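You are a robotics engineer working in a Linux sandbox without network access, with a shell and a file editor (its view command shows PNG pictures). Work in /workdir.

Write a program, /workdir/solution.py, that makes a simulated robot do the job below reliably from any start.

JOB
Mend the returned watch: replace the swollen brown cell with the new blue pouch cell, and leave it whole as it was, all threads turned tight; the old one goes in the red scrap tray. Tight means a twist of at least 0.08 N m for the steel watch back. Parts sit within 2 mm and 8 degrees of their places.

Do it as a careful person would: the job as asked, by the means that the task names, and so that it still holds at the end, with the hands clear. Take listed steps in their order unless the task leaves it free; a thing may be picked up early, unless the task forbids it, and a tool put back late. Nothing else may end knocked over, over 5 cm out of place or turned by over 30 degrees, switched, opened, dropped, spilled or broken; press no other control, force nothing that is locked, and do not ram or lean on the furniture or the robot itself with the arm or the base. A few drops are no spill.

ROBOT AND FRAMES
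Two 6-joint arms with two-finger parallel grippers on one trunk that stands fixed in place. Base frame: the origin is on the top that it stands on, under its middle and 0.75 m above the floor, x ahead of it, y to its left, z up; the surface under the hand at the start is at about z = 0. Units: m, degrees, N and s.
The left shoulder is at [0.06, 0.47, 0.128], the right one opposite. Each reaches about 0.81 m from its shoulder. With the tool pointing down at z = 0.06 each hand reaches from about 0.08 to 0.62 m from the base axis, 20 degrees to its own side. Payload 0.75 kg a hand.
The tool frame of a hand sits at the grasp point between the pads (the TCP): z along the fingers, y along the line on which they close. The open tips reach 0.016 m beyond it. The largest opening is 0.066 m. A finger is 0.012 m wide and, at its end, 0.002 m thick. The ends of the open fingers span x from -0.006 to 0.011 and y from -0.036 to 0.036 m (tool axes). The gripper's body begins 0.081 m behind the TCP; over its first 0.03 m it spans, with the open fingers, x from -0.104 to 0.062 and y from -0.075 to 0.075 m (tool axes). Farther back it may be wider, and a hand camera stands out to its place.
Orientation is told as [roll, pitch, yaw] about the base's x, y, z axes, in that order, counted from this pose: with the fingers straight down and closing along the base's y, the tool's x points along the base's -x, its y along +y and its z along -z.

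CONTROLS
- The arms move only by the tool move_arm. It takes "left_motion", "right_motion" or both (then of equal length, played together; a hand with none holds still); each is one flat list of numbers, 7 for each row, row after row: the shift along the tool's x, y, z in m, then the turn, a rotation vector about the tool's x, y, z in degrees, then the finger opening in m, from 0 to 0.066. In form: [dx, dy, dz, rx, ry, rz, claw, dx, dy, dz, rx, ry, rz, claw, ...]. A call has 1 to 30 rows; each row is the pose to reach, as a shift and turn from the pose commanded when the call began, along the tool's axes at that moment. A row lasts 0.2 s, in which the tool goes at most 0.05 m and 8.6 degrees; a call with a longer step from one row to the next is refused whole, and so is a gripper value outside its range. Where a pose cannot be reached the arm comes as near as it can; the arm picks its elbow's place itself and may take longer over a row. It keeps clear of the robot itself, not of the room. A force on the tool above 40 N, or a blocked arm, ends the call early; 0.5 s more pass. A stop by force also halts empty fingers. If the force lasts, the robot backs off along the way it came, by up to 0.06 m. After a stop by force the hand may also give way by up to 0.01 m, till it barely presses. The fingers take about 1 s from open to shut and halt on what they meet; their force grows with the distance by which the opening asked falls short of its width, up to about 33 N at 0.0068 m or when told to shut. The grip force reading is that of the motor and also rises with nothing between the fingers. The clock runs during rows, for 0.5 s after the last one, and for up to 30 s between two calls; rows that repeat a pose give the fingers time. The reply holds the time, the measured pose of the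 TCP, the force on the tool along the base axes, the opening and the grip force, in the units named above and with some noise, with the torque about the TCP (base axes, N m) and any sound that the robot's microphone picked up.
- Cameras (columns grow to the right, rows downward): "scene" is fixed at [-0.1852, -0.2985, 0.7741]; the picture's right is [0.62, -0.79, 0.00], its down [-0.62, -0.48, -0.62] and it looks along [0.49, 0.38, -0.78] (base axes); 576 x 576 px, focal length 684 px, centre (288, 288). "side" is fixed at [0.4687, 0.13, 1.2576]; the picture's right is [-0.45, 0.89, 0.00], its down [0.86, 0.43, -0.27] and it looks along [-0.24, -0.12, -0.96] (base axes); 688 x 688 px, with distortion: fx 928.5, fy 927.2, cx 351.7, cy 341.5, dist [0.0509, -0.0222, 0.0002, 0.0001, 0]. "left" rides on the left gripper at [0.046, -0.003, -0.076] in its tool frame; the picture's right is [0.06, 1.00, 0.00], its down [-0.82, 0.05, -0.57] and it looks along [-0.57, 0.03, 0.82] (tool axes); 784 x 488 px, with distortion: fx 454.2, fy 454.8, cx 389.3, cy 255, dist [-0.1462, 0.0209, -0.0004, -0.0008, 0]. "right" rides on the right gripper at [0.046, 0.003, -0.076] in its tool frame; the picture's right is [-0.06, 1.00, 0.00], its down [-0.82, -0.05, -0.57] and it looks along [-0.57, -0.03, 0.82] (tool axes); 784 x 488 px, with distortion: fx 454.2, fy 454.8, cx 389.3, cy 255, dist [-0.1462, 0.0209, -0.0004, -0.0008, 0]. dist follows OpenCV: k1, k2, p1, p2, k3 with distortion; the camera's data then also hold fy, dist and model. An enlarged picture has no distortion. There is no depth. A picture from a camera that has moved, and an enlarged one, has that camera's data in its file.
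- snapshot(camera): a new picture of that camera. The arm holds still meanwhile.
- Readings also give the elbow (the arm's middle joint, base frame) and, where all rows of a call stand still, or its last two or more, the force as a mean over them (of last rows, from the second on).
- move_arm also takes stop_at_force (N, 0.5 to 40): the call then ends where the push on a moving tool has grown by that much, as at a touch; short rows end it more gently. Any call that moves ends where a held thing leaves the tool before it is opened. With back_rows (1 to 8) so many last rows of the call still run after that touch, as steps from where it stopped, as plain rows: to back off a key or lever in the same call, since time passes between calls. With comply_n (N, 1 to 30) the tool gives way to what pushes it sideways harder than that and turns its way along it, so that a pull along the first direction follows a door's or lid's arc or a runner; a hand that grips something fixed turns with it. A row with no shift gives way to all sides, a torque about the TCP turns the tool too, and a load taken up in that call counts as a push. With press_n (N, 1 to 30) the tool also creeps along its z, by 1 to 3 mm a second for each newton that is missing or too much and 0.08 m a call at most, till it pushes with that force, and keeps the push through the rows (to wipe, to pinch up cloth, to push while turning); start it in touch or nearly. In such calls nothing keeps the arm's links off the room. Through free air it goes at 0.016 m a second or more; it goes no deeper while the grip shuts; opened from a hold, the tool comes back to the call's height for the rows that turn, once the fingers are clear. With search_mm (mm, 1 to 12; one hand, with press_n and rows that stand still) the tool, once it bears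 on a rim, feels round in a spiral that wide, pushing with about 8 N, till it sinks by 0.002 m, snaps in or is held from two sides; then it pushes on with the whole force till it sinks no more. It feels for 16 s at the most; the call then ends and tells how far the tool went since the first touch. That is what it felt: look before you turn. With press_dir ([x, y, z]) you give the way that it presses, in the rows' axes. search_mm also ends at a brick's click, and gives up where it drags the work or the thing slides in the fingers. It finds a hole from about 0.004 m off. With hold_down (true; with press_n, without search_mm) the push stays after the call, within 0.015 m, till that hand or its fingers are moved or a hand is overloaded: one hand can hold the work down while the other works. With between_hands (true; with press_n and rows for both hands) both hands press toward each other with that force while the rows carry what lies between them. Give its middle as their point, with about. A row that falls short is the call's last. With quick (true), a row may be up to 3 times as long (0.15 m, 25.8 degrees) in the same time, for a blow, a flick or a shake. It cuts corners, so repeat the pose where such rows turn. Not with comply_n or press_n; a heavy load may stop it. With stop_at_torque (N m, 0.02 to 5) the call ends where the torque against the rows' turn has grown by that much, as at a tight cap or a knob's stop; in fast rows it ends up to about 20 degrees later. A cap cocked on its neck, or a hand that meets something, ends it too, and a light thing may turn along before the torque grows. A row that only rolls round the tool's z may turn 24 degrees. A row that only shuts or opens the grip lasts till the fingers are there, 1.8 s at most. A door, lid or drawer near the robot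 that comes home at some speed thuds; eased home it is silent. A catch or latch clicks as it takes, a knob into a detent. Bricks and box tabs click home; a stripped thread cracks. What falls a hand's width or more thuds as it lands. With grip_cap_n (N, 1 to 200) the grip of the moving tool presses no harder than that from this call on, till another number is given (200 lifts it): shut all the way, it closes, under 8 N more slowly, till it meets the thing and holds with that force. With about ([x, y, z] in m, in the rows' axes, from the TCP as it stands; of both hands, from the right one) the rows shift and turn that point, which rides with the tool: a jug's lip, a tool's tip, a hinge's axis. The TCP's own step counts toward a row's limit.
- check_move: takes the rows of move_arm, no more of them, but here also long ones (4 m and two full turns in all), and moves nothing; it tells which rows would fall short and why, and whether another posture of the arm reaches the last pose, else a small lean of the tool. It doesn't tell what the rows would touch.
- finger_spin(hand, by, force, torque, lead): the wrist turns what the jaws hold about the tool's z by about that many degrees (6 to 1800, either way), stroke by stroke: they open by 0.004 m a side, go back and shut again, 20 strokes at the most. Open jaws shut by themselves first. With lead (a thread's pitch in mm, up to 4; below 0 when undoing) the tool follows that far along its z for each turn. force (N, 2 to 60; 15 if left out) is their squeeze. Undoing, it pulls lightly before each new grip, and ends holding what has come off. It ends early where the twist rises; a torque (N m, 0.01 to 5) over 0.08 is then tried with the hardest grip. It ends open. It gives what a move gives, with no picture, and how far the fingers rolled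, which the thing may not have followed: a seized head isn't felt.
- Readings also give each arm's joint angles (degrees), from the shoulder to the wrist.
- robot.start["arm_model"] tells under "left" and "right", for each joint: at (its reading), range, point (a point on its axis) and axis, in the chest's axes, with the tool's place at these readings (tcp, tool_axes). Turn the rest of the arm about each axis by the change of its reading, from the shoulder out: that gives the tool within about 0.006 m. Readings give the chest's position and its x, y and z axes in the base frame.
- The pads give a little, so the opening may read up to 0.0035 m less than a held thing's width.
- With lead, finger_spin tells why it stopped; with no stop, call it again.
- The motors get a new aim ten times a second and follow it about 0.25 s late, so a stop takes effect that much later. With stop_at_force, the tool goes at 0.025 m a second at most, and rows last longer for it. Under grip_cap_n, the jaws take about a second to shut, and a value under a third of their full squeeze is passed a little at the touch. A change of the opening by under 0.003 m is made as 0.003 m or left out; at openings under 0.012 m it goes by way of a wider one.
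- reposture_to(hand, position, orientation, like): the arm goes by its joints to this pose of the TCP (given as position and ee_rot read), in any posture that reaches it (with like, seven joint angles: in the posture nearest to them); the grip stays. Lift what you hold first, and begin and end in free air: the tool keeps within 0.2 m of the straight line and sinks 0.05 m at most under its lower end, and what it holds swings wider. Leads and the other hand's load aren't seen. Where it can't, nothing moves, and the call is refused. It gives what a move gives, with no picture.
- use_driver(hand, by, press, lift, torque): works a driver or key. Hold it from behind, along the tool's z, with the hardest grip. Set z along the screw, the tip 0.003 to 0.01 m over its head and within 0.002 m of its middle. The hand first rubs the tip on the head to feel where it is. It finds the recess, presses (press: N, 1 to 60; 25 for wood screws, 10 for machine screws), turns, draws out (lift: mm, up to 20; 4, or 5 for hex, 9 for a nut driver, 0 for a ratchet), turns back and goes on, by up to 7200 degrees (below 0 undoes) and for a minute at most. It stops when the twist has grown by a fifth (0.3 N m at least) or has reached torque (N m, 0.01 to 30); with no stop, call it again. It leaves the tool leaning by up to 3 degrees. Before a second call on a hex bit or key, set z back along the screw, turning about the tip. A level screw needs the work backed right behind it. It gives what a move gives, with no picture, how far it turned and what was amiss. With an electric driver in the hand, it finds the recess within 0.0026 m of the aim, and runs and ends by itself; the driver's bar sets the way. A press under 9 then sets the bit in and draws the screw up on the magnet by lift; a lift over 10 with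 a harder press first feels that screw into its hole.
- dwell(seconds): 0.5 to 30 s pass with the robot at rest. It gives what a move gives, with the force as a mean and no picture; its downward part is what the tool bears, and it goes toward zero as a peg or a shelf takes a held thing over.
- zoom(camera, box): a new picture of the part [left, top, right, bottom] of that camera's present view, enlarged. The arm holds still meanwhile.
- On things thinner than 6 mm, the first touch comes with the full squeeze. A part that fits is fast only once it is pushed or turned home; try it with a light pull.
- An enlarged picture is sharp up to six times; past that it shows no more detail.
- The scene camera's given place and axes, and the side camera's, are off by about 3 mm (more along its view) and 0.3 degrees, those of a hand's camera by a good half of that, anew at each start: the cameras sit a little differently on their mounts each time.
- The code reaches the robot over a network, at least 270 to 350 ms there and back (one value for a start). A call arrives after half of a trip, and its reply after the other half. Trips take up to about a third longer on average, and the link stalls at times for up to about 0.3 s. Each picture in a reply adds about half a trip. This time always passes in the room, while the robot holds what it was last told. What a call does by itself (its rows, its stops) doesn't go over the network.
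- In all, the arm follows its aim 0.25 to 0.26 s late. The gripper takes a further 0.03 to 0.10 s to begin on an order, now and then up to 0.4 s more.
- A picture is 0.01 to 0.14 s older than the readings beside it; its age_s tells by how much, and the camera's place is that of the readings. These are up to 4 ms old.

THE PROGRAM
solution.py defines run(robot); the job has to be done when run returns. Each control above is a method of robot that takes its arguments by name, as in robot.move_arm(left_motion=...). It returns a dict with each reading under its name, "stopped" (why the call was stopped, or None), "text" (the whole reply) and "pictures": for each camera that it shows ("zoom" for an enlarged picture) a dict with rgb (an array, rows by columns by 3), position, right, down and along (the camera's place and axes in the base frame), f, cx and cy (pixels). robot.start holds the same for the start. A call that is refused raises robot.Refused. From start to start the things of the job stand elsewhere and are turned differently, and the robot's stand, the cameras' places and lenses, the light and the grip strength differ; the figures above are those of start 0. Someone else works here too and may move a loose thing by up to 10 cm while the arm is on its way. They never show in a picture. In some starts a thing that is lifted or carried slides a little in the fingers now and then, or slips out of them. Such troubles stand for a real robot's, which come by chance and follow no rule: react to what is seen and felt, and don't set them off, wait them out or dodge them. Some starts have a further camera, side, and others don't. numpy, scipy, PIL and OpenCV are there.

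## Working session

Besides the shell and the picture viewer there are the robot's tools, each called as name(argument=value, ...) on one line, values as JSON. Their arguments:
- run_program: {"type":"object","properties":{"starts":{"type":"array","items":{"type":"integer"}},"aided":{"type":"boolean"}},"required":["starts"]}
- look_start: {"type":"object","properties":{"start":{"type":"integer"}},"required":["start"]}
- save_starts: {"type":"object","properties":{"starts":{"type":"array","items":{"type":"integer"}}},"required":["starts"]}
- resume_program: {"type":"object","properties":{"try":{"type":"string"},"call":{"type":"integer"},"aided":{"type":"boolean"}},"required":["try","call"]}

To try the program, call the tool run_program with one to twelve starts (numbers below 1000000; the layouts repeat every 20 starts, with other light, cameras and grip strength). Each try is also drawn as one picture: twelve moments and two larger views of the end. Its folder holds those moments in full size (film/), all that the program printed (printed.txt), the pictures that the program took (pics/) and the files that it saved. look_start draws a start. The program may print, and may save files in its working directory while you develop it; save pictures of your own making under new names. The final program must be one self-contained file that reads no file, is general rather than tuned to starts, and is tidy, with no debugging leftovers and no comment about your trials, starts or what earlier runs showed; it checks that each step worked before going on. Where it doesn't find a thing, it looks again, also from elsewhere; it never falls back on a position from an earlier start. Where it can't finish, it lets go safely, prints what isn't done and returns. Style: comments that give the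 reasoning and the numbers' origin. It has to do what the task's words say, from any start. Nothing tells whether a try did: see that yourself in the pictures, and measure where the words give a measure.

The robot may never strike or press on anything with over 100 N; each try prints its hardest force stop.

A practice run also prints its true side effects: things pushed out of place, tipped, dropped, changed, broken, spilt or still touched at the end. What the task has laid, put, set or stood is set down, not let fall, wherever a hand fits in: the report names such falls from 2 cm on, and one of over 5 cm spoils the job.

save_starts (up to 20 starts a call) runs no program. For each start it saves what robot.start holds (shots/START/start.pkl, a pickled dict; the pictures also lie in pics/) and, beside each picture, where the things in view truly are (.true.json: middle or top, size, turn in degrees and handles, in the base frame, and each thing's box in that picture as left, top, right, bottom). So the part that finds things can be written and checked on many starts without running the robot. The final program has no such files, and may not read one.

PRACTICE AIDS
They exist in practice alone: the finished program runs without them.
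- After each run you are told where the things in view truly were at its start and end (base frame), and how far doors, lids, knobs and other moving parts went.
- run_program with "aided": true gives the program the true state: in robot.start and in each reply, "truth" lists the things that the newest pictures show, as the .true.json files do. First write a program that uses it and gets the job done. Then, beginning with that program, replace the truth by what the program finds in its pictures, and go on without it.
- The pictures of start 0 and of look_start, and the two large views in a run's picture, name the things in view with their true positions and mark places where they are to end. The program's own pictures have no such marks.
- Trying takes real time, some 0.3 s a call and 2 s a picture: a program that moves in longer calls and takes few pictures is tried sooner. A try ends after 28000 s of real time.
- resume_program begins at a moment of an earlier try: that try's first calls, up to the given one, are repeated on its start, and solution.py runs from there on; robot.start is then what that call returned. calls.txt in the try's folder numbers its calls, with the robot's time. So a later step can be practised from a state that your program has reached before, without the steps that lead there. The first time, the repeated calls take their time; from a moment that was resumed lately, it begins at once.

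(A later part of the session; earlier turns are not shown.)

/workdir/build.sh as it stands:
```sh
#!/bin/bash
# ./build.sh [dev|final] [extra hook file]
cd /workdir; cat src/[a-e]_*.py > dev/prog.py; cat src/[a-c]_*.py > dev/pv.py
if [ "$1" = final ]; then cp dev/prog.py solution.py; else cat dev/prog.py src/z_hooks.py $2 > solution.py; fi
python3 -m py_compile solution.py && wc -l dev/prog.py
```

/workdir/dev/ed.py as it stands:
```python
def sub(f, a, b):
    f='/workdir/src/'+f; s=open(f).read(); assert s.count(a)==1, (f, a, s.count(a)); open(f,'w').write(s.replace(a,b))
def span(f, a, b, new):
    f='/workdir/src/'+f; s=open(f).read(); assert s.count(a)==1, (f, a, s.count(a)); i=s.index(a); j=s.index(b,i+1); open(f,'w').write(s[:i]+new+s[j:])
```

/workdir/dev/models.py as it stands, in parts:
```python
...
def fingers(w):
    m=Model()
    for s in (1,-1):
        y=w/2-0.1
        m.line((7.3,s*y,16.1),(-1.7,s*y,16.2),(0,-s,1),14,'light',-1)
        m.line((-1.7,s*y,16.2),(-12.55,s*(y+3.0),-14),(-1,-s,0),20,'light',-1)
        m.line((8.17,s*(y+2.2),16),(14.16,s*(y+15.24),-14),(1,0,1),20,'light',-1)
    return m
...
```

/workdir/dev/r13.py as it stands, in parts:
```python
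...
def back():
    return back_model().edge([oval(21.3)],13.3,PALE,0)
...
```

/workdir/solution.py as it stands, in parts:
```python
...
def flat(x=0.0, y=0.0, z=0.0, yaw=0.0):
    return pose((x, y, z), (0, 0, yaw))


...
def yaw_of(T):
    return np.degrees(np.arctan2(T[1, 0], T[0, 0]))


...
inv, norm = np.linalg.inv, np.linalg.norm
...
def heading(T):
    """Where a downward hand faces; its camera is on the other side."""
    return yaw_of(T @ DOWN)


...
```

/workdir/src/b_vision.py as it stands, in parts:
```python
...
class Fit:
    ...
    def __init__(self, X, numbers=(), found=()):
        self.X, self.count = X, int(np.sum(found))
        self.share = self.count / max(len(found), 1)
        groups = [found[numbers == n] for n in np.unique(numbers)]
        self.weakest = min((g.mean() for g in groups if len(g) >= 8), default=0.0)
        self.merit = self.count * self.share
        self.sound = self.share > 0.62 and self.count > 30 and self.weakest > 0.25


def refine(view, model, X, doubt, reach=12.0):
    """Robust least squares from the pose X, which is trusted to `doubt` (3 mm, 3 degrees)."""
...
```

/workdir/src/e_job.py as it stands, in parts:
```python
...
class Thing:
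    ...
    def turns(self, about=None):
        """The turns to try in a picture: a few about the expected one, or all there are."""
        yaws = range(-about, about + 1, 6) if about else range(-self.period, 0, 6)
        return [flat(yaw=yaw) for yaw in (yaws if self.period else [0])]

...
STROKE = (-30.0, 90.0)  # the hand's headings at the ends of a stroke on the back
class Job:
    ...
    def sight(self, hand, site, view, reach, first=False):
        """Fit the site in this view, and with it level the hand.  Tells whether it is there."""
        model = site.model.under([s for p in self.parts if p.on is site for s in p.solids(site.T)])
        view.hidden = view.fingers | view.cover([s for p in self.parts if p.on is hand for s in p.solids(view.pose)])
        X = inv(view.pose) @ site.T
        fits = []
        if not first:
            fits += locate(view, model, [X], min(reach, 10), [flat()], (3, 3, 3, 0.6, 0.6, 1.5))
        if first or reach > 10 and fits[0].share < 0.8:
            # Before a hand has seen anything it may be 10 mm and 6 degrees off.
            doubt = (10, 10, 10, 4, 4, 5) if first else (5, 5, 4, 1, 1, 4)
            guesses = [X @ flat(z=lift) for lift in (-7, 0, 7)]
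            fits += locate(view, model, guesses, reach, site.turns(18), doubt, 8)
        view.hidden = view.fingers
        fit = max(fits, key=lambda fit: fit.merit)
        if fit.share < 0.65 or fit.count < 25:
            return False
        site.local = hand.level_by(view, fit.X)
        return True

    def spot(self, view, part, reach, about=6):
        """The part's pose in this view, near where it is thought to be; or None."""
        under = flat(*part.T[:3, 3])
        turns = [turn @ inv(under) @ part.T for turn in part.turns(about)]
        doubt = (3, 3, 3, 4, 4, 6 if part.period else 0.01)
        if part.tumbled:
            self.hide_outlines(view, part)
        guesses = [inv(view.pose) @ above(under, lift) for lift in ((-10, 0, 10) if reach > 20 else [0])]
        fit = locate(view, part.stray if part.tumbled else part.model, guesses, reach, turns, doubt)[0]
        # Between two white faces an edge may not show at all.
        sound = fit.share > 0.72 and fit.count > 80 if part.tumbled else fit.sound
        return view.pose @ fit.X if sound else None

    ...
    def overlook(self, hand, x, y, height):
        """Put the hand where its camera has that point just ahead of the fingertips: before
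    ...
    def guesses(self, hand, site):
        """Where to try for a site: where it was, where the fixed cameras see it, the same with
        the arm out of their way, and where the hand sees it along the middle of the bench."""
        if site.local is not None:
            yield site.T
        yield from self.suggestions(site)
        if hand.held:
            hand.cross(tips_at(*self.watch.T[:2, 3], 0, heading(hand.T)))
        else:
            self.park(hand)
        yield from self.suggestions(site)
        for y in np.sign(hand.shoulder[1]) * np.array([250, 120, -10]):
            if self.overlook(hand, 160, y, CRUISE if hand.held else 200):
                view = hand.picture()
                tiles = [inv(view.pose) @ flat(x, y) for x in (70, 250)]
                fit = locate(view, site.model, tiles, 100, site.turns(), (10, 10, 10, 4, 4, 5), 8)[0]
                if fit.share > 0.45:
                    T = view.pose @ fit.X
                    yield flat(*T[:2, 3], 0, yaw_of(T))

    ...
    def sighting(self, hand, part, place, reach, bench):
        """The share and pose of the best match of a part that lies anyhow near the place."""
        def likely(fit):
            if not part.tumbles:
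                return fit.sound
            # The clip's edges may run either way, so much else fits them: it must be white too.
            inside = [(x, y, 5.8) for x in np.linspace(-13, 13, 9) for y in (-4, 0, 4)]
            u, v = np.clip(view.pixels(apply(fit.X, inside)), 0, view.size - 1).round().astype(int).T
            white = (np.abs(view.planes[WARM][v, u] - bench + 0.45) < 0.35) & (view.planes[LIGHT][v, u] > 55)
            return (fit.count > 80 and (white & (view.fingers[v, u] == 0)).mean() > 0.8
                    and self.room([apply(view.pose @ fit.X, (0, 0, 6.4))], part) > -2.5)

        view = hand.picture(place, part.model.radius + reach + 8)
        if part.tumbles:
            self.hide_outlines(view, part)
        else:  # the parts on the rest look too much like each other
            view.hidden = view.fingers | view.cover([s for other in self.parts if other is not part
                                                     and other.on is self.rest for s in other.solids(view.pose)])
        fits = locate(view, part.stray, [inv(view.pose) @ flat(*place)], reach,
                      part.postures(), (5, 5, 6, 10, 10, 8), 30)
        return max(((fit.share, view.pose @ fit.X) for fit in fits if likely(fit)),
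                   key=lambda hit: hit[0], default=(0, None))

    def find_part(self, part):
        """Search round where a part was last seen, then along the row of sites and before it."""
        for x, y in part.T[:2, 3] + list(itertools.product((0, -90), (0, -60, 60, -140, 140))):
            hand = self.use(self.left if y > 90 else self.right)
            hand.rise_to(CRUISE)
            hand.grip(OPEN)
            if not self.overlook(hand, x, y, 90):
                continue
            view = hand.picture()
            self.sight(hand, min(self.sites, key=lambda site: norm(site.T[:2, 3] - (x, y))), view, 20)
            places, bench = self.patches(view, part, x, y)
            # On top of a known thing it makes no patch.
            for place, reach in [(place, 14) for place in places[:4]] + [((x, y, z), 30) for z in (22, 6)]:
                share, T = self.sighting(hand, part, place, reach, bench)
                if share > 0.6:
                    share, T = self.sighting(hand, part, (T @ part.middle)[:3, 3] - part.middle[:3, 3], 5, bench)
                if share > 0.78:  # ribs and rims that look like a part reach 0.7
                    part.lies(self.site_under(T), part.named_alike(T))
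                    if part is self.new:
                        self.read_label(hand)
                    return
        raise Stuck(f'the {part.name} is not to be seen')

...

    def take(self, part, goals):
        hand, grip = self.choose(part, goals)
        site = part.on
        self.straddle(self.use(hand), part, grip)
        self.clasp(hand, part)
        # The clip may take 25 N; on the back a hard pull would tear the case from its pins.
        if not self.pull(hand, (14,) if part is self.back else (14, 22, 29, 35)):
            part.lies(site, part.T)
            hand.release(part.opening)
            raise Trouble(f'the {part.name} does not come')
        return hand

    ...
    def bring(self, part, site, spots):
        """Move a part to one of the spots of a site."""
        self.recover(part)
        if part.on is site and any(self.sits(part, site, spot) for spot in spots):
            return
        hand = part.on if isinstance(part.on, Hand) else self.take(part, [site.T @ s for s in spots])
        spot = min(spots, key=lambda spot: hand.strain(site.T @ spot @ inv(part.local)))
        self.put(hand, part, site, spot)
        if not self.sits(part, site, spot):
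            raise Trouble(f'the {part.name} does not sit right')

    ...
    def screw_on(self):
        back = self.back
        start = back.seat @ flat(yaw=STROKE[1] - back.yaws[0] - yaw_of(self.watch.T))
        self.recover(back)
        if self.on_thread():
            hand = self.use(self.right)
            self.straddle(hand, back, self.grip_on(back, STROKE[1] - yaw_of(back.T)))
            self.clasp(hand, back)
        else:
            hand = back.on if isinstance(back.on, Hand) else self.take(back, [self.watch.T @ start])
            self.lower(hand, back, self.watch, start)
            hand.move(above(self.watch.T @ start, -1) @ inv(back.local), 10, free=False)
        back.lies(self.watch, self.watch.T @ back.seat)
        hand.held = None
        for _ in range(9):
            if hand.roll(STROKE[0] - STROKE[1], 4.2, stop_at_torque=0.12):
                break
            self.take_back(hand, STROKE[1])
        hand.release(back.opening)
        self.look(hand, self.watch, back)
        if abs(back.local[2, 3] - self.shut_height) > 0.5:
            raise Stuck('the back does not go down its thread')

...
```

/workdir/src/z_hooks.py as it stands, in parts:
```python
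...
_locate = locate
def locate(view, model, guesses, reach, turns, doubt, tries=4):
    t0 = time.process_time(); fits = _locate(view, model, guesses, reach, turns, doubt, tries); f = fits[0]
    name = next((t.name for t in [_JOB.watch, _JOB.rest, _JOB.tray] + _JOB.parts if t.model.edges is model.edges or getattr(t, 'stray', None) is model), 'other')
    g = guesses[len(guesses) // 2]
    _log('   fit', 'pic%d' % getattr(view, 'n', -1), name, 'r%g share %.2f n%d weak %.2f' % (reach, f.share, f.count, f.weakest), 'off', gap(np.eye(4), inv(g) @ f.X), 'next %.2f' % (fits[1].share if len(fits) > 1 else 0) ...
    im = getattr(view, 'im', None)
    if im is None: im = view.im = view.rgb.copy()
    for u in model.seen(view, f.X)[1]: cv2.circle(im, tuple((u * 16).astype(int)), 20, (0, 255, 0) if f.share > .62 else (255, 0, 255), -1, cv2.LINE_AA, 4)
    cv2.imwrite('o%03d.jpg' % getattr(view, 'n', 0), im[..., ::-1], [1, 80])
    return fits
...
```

```bash
cd /workdir && cat > dev/p1.py <<'EOF'
from ed import *
sub('e_job.py', '''        fit = locate(view, part.stray if part.tumbled else part.model, guesses, reach, turns, doubt)[0]
''', '''        model = part.stray if part.tumbled else part.model
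        # The search is drawn to strong edges, and the part's own may be faint.
        fits = [refine(view, model, inv(view.pose) @ part.T, doubt, 6)]
        fit = max(fits + locate(view, model, guesses, reach, turns, doubt), key=lambda fit: fit.merit)
''')
sub('b_vision.py', "self.sound = self.share > 0.62 and", "self.sound = self.share > 0.68 and")
sub('b_vision.py', "doubt, tries=4):", "doubt, tries=8):")
sub('z_hooks.py', "doubt, tries=4):", "doubt, tries=8):")
sub('e_job.py', "site.turns(18), doubt, 8)", "site.turns(18), doubt)")
sub('e_job.py', "(10, 10, 10, 4, 4, 5), 8)[0]", "(10, 10, 10, 4, 4, 5))[0]")
sub('e_job.py', '''                return fit.sound
            # The clip's''', '''                return fit.sound
            # The clip's''')
sub('e_job.py', '''            return (fit.count > 80 and (white & (view.fingers[v, u] == 0)).mean() > 0.8
''', '''            return ((white & (view.fingers[v, u] == 0)).mean() > 0.8
''')
sub('e_job.py', "for fit in fits if likely(fit)),", "for fit in fits if fit.count > 80 and likely(fit)),")
sub('e_job.py', "            if not self.overlook(hand, x, y, 90):\n", "            if norm((x, y)) < 110 or not self.overlook(hand, x, y, 90):  # keep off the mast\n")
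sub('e_job.py', '''        start = back.seat @ flat(yaw=STROKE[1] - back.yaws[0] - yaw_of(self.watch.T))
''', '')
sub('e_job.py', '''            hand = back.on if isinstance(back.on, Hand) else self.take(back, [self.watch.T @ start])
''', '''            hand = self.take(back, [self.watch.T @ back.seat @ flat(yaw=yaw) for yaw in (0, 180)])
            start = back.seat @ flat(yaw=STROKE[1] - heading(inv(back.local)) - yaw_of(self.watch.T))
''')
sub('e_job.py', '''        hand = part.on if isinstance(part.on, Hand) else self.take(part, [site.T @ s for s in spots])
''', '''        hand = self.take(part, [site.T @ spot for spot in spots])
''')
sub('e_job.py', '''    def take(self, part, goals):
''', '''    def take(self, part, goals):
        """Returns the hand that holds the part."""
        if isinstance(part.on, Hand):
            return part.on
''')
EOF
cd dev && python3 p1.py && cd .. && cp -r src hist/src_035 && ./build.sh final && cp solution.py hist/final_035.py
```

```text
1585 dev/prog.py
```

run_program(starts=[700,701,703,704,705,707,709,712,713,715,718,719])

```text
start 700: the program ran to its end; ended at 848 s after 523 calls; force stops 0; side effects: none; picture: runs/035_start700/film.png
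truly, at the start (base frame, m): blue pouch cell middle [0.186, -0.149, 0.015], turned -93.0 degrees; round watch case middle [0.32, -0.07, 0.019], turned -90.0 degrees; steel watch back middle [0.32, -0.07, 0.026], turned -90.0 degrees; red scrap tray top [0.3, 0.159, 0.004], turned -117.0 degrees; red scrap tray middle [0.3, 0.159, 0.013], turned -117.0 degrees; repair leaflet middle [0.523, -0.027, 0.133], turned -96.0 degrees; small blue parts rest middle [0.205, -0.206, 0.006], turned -93.0 degrees
truly, at the end (base frame, m): blue pouch cell middle [0.32, -0.07, 0.024], turned -90.0 degrees; round watch case middle [0.32, -0.07, 0.019], turned -90.0 degrees; steel watch back middle [0.32, -0.07, 0.026], turned -36.0 degrees; swollen brown cell middle [0.301, 0.154, 0.007], turned -27.0 degrees; red scrap tray top [0.3, 0.159, 0.004], turned -117.0 degrees; repair leaflet middle [0.523, -0.027, 0.133], turned -96.0 degrees; small blue parts rest middle [0.205, -0.206, 0.006], turned -93.0 degrees; red scrap tray middle [0.3, 0.159, 0.013], turned -117.0 degrees
the back is tight at 0.26 N m
The watch is mended.

start 701: the program ran to its end; ended at 886 s after 521 calls; force stops 0; side effects: none; picture: runs/035_start701/film.png
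truly, at the start (base frame, m): blue pouch cell middle [0.088, -0.113, 0.015], turned -75.0 degrees; round watch case middle [0.17, 0.03, 0.019], turned -90.0 degrees; steel watch back middle [0.17, 0.03, 0.026], turned -90.0 degrees; red scrap tray top [0.166, 0.228, 0.004], turned -101.0 degrees; repair leaflet middle [0.408, 0.141, 0.133], turned -96.0 degrees; small blue parts rest middle [0.124, -0.162, 0.006], turned -75.0 degrees; red scrap tray middle [0.166, 0.228, 0.013], turned -101.0 degrees
truly, at the end (base frame, m): blue pouch cell middle [0.17, 0.03, 0.024], turned -90.0 degrees; round watch case middle [0.17, 0.03, 0.019], turned -90.0 degrees; steel watch back middle [0.17, 0.03, 0.026], turned -43.0 degrees; swollen brown cell middle [0.164, 0.227, 0.007], turned -102.0 degrees; red scrap tray top [0.166, 0.228, 0.004], turned -101.0 degrees; red scrap tray middle [0.166, 0.228, 0.013], turned -101.0 degrees; small blue parts rest middle [0.124, -0.162, 0.006], turned -75.0 degrees; repair leaflet middle [0.408, 0.141, 0.133], turned -96.0 degrees
the back is tight at 0.23 N m
The watch is mended.

start 703: the program ran to its end; ended at 855 s after 491 calls; force stops 0; side effects: none; picture: runs/035_start703/film.png
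truly, at the start (base frame, m): blue pouch cell middle [0.129, -0.184, 0.015], turned -88.0 degrees; round watch case middle [0.22, -0.07, 0.019], turned -90.0 degrees; steel watch back middle [0.22, -0.07, 0.026], turned -90.0 degrees; red scrap tray top [0.118, 0.124, 0.004], turned -94.0 degrees; repair leaflet middle [0.41, -0.163, 0.133], turned -89.0 degrees; small blue parts rest middle [0.153, -0.24, 0.006], turned -88.0 degrees; red scrap tray middle [0.118, 0.124, 0.013], turned -94.0 degrees
truly, at the end (base frame, m): blue pouch cell middle [0.22, -0.07, 0.024], turned -90.0 degrees; round watch case middle [0.22, -0.07, 0.019], turned -90.0 degrees; steel watch back middle [0.22, -0.07, 0.026], turned -28.0 degrees; swollen brown cell middle [0.117, 0.123, 0.007], turned -94.0 degrees; red scrap tray top [0.118, 0.124, 0.004], turned -94.0 degrees; repair leaflet middle [0.41, -0.163, 0.133], turned -89.0 degrees; small blue parts rest middle [0.153, -0.239, 0.006], turned -88.0 degrees; red scrap tray middle [0.118, 0.124, 0.013], turned -94.0 degrees
the back is tight at 0.27 N m
The watch is mended.

start 704: the program ran to its end; ended at 899 s after 520 calls; force stops 0; side effects: none; picture: runs/035_start704/film.png
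truly, at the start (base frame, m): blue pouch cell middle [0.098, -0.159, 0.015], turned -63.0 degrees; round watch case middle [0.17, 0.03, 0.019], turned -90.0 degrees; steel watch back middle [0.17, 0.03, 0.026], turned -90.0 degrees; red scrap tray top [0.096, 0.169, 0.004], turned -104.0 degrees; repair leaflet middle [0.425, 0.112, 0.133], turned -71.0 degrees; small blue parts rest middle [0.143, -0.199, 0.006], turned -63.0 degrees; red scrap tray middle [0.096, 0.169, 0.013], turned -104.0 degrees
truly, at the end (base frame, m): blue pouch cell middle [0.17, 0.03, 0.024], turned -90.0 degrees; round watch case middle [0.17, 0.03, 0.019], turned -90.0 degrees; steel watch back middle [0.17, 0.03, 0.026], turned -47.0 degrees; swollen brown cell middle [0.095, 0.169, 0.007], turned -104.0 degrees; red scrap tray top [0.096, 0.169, 0.004], turned -104.0 degrees; red scrap tray middle [0.096, 0.169, 0.013], turned -104.0 degrees; repair leaflet middle [0.425, 0.112, 0.133], turned -71.0 degrees; small blue parts rest middle [0.143, -0.199, 0.006], turned -63.0 degrees
the back is tight at 0.23 N m
The watch is mended.

start 705: the program ran to its end; ended at 846 s after 514 calls; force stops 0; side effects: none; picture: runs/035_start705/film.png
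truly, at the start (base frame, m): blue pouch cell middle [0.269, -0.172, 0.015], turned -132.0 degrees; round watch case middle [0.27, -0.02, 0.019], turned -90.0 degrees; steel watch back middle [0.27, -0.02, 0.026], turned -90.0 degrees; red scrap tray top [0.201, 0.133, 0.004], turned -65.0 degrees; repair leaflet middle [0.488, -0.153, 0.133], turned -85.0 degrees; small blue parts rest middle [0.249, -0.228, 0.006], turned -132.0 degrees; red scrap tray middle [0.201, 0.133, 0.013], turned -65.0 degrees
truly, at the end (base frame, m): blue pouch cell middle [0.27, -0.02, 0.024], turned -90.0 degrees; copper charging coil middle [0.288, -0.025, 0.024], turned -102.0 degrees; round watch case middle [0.27, -0.02, 0.019], turned -90.0 degrees; white cell clip middle [0.27, -0.02, 0.026], turned -90.0 degrees; steel watch back middle [0.25, -0.227, 0.019], turned 101.0 degrees; swollen brown cell middle [0.201, 0.133, 0.007], turned -65.0 degrees; red scrap tray top [0.201, 0.133, 0.004], turned -65.0 degrees; red scrap tray middle [0.201, 0.133, 0.013], turned -65.0 degrees; small blue parts rest middle [0.249, -0.229, 0.006], turned -132.0 degrees; repair leaflet middle [0.488, -0.153, 0.133], turned -85.0 degrees
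put back the coil: the coil has left the fingers
Giving up: the coil is not to be seen.  Not done: put back the coil; screw on the back; tighten the back.

start 707: the program ran to its end; ended at 899 s after 537 calls; force stops 0; side effects: none; picture: runs/035_start707/film.png
truly, at the start (base frame, m): blue pouch cell middle [0.001, -0.201, 0.015], turned -76.0 degrees; round watch case middle [0.12, -0.07, 0.019], turned -90.0 degrees; steel watch back middle [0.12, -0.07, 0.026], turned -90.0 degrees; red scrap tray top [0.12, 0.128, 0.004], turned -72.0 degrees; repair leaflet middle [0.374, -0.084, 0.133], turned -94.0 degrees; small blue parts rest middle [0.036, -0.25, 0.006], turned -76.0 degrees
truly, at the end (base frame, m): round watch case middle [0.12, -0.07, 0.019], turned -90.0 degrees; steel watch back middle [0.12, -0.07, 0.026], turned -51.0 degrees; swollen brown cell middle [0.12, 0.128, 0.007], turned -73.0 degrees; red scrap tray top [0.12, 0.128, 0.004], turned -72.0 degrees; red scrap tray middle [0.12, 0.128, 0.013], turned -72.0 degrees; small blue parts rest middle [0.036, -0.25, 0.006], turned -76.0 degrees; repair leaflet middle [0.374, -0.084, 0.133], turned -94.0 degrees
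the back is tight at 0.23 N m
The watch is mended.

start 709: the program ran to its end; ended at 864 s after 505 calls; force stops 0; side effects: none; picture: runs/035_start709/film.png
truly, at the start (base frame, m): blue pouch cell middle [0.131, -0.117, 0.015], turned -100.0 degrees; round watch case middle [0.12, 0.03, 0.019], turned -90.0 degrees; steel watch back middle [0.12, 0.03, 0.026], turned -90.0 degrees; red scrap tray top [0.012, 0.196, 0.004], turned -61.0 degrees; repair leaflet middle [0.362, -0.002, 0.133], turned -77.0 degrees; small blue parts rest middle [0.143, -0.175, 0.006], turned -100.0 degrees; red scrap tray middle [0.012, 0.196, 0.013], turned -61.0 degrees
truly, at the end (base frame, m): blue pouch cell middle [0.12, 0.03, 0.024], turned -90.0 degrees; round watch case middle [0.12, 0.03, 0.019], turned -90.0 degrees; steel watch back middle [0.12, 0.03, 0.026], turned -49.0 degrees; swollen brown cell middle [0.014, 0.195, 0.007], turned -60.0 degrees; red scrap tray top [0.012, 0.196, 0.004], turned -61.0 degrees; red scrap tray middle [0.012, 0.196, 0.013], turned -61.0 degrees; repair leaflet middle [0.362, -0.002, 0.133], turned -77.0 degrees; small blue parts rest middle [0.143, -0.175, 0.006], turned -100.0 degrees
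the back is tight at 0.39 N m
The watch is mended.

start 712: the program ran to its end; ended at 884 s after 515 calls; force stops 0; side effects: none; picture: runs/035_start712/film.png
truly, at the start (base frame, m): blue pouch cell middle [0.042, -0.208, 0.015], turned -79.0 degrees; round watch case middle [0.12, -0.02, 0.019], turned -90.0 degrees; steel watch back middle [0.12, -0.02, 0.026], turned -90.0 degrees; red scrap tray top [0.101, 0.179, 0.004], turned -122.0 degrees; repair leaflet middle [0.369, -0.017, 0.133], turned -103.0 degrees; red scrap tray middle [0.101, 0.179, 0.013], turned -122.0 degrees; small blue parts rest middle [0.074, -0.259, 0.006], turned -79.0 degrees
truly, at the end (base frame, m): blue pouch cell middle [0.12, -0.02, 0.024], turned -90.0 degrees; round watch case middle [0.12, -0.02, 0.019], turned -90.0 degrees; steel watch back middle [0.12, -0.02, 0.026], turned -33.0 degrees; swollen brown cell middle [0.1, 0.176, 0.007], turned -122.0 degrees; red scrap tray top [0.101, 0.179, 0.004], turned -122.0 degrees; red scrap tray middle [0.101, 0.179, 0.013], turned -122.0 degrees; repair leaflet middle [0.369, -0.017, 0.133], turned -103.0 degrees; small blue parts rest middle [0.074, -0.259, 0.006], turned -79.0 degrees
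the back is tight at 0.25 N m
The watch is mended.

start 713: the program ran to its end; ended at 806 s after 479 calls; force stops 0; side effects: none; picture: runs/035_start713/film.png
truly, at the start (base frame, m): blue pouch cell middle [0.175, -0.208, 0.015], turned -121.0 degrees; round watch case middle [0.17, -0.02, 0.019], turned -90.0 degrees; steel watch back middle [0.17, -0.02, 0.026], turned -90.0 degrees; red scrap tray top [0.192, 0.165, 0.004], turned -67.0 degrees; repair leaflet middle [0.386, 0.086, 0.133], turned -89.0 degrees; red scrap tray middle [0.192, 0.165, 0.013], turned -67.0 degrees; small blue parts rest middle [0.166, -0.268, 0.006], turned -121.0 degrees
truly, at the end (base frame, m): blue pouch cell middle [0.17, -0.02, 0.024], turned -90.0 degrees; round watch case middle [0.17, -0.02, 0.019], turned -90.0 degrees; steel watch back middle [0.17, -0.02, 0.026], turned -33.0 degrees; swollen brown cell middle [0.192, 0.164, 0.007], turned -67.0 degrees; red scrap tray top [0.192, 0.165, 0.004], turned -67.0 degrees; red scrap tray middle [0.192, 0.165, 0.013], turned -67.0 degrees; repair leaflet middle [0.386, 0.086, 0.133], turned -89.0 degrees; small blue parts rest middle [0.166, -0.268, 0.006], turned -121.0 degrees
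the back is tight at 0.22 N m
The watch is mended.

start 715: the program ran to its end; ended at 849 s after 476 calls; force stops 0; side effects: none; picture: runs/035_start715/film.png
truly, at the start (base frame, m): blue pouch cell middle [0.144, -0.12, 0.015], turned -87.0 degrees; round watch case middle [0.27, -0.02, 0.019], turned -90.0 degrees; steel watch back middle [0.27, -0.02, 0.026], turned -90.0 degrees; red scrap tray top [0.151, 0.136, 0.004], turned -107.0 degrees; repair leaflet middle [0.496, -0.115, 0.133], turned -95.0 degrees; red scrap tray middle [0.151, 0.136, 0.013], turned -107.0 degrees; small blue parts rest middle [0.169, -0.175, 0.006], turned -87.0 degrees
truly, at the end (base frame, m): blue pouch cell middle [0.27, -0.02, 0.024], turned -90.0 degrees; round watch case middle [0.27, -0.02, 0.019], turned -90.0 degrees; steel watch back middle [0.27, -0.02, 0.026], turned -37.0 degrees; swollen brown cell middle [0.15, 0.136, 0.007], turned -108.0 degrees; red scrap tray top [0.151, 0.136, 0.004], turned -107.0 degrees; small blue parts rest middle [0.169, -0.175, 0.006], turned -87.0 degrees; red scrap tray middle [0.151, 0.136, 0.013], turned -107.0 degrees; repair leaflet middle [0.496, -0.115, 0.133], turned -95.0 degrees
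the back is tight at 0.35 N m
The watch is mended.

start 718: the program ran to its end; ended at 972 s after 587 calls; force stops 0; side effects: none; picture: runs/035_start718/film.png
truly, at the start (base frame, m): blue pouch cell middle [0.153, -0.13, 0.015], turned -56.0 degrees; round watch case middle [0.27, 0.03, 0.019], turned -90.0 degrees; steel watch back middle [0.27, 0.03, 0.026], turned -90.0 degrees; red scrap tray top [0.201, 0.216, 0.004], turned -102.0 degrees; repair leaflet middle [0.496, -0.082, 0.133], turned -78.0 degrees; small blue parts rest middle [0.202, -0.164, 0.006], turned -56.0 degrees; red scrap tray middle [0.201, 0.216, 0.013], turned -102.0 degrees
truly, at the end (base frame, m): blue pouch cell middle [0.27, 0.03, 0.024], turned -90.0 degrees; round watch case middle [0.27, 0.03, 0.019], turned -90.0 degrees; steel watch back middle [0.27, 0.03, 0.026], turned 173.0 degrees; swollen brown cell middle [0.201, 0.215, 0.007], turned -102.0 degrees; red scrap tray top [0.201, 0.216, 0.004], turned -102.0 degrees; red scrap tray middle [0.201, 0.216, 0.013], turned -102.0 degrees; small blue parts rest middle [0.202, -0.164, 0.006], turned -56.0 degrees; repair leaflet middle [0.496, -0.082, 0.133], turned -78.0 degrees
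unscrew the back: the back has left the fingers
screw on the back: the back has left the fingers
the back is tight at 0.32 N m
The watch is mended.

start 719: the program ran to its end; ended at 912 s after 547 calls; force stops 0; side effects: none; picture: runs/035_start719/film.png
truly, at the start (base frame, m): blue pouch cell middle [0.219, -0.133, 0.015], turned -122.0 degrees; round watch case middle [0.27, -0.02, 0.019], turned -90.0 degrees; steel watch back middle [0.27, -0.02, 0.026], turned -90.0 degrees; red scrap tray top [0.166, 0.18, 0.004], turned -75.0 degrees; small blue parts rest middle [0.207, -0.192, 0.006], turned -122.0 degrees; repair leaflet middle [0.53, -0.014, 0.133], turned -75.0 degrees; red scrap tray middle [0.166, 0.18, 0.013], turned -75.0 degrees
truly, at the end (base frame, m): blue pouch cell middle [0.27, -0.02, 0.024], turned -90.0 degrees; round watch case middle [0.27, -0.02, 0.019], turned -90.0 degrees; steel watch back middle [0.27, -0.02, 0.026], turned -32.0 degrees; swollen brown cell middle [0.166, 0.178, 0.007], turned -75.0 degrees; red scrap tray top [0.166, 0.18, 0.004], turned -75.0 degrees; small blue parts rest middle [0.207, -0.192, 0.006], turned -122.0 degrees; repair leaflet middle [0.53, -0.014, 0.133], turned -75.0 degrees; red scrap tray middle [0.166, 0.18, 0.013], turned -75.0 degrees
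the back is tight at 0.24 N m
The watch is mended.
```

```bash
cd /workdir && cmp solution.py hist/final_035.py && echo same && wc -l solution.py src/*.py && ls runs | tail -15 && ls runs/035_start705 runs/035_start705/pics | head -100 && cat runs/035_start705/printed.txt
```

```text
same
  1585 solution.py
    88 src/a_geom.py
   273 src/b_vision.py
   115 src/c_shapes.py
   354 src/d_arm.py
   755 src/e_job.py
    19 src/x_id.py
    68 src/z_hooks.py
  3257 total
034_start616
034_start617
034_start618
035_start700
035_start701
035_start703
035_start704
035_start705
035_start707
035_start709
035_start712
035_start713
035_start715
035_start718
035_start719
runs/035_start705:
calls.txt
film
film.png
pics
printed.txt
solution.py

runs/035_start705/pics:
000_left.json
000_left.png
000_right.json
000_right.png
000_scene.json
000_scene.png
000_side.json
000_side.png
011_zoom.json
011_zoom.png
022_zoom.json
022_zoom.png
023_side.json
023_side.png
024_scene.json
024_scene.png
034_left.json
034_left.png
045_side.json
045_side.png
046_scene.json
046_scene.png
055_right.json
055_right.png
056_zoom.json
056_zoom.png
057_zoom.json
057_zoom.png
058_side.json
058_side.png
059_scene.json
059_scene.png
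064_right.json
064_right.png
073_right.json
073_right.png
075_zoom.json
075_zoom.png
080_zoom.json
080_zoom.png
139_right.json
139_right.png
143_zoom.json
143_zoom.png
149_zoom.json
149_zoom.png
158_right.json
158_right.png
161_zoom.json
161_zoom.png
165_zoom.json
165_zoom.png
179_right.json
179_right.png
181_zoom.json
181_zoom.png
189_zoom.json
189_zoom.png
197_right.json
197_right.png
200_zoom.json
200_zoom.png
203_zoom.json
203_zoom.png
218_right.json
218_right.png
221_zoom.json
221_zoom.png
228_zoom.json
228_zoom.png
251_left.json
251_left.png
254_zoom.json
254_zoom.png
260_zoom.json
260_zoom.png
272_left.json
272_left.png
280_zoom.json
280_zoom.png
301_right.json
301_right.png
304_zoom.json
304_zoom.png
309_zoom.json
309_zoom.png
324_right.json
324_right.png
327_zoom.json
327_zoom.png
337_zoom.json
put back the coil: the coil has left the fingers
Giving up: the coil is not to be seen.  Not done: put back the coil; screw on the back; tighten the back.
```

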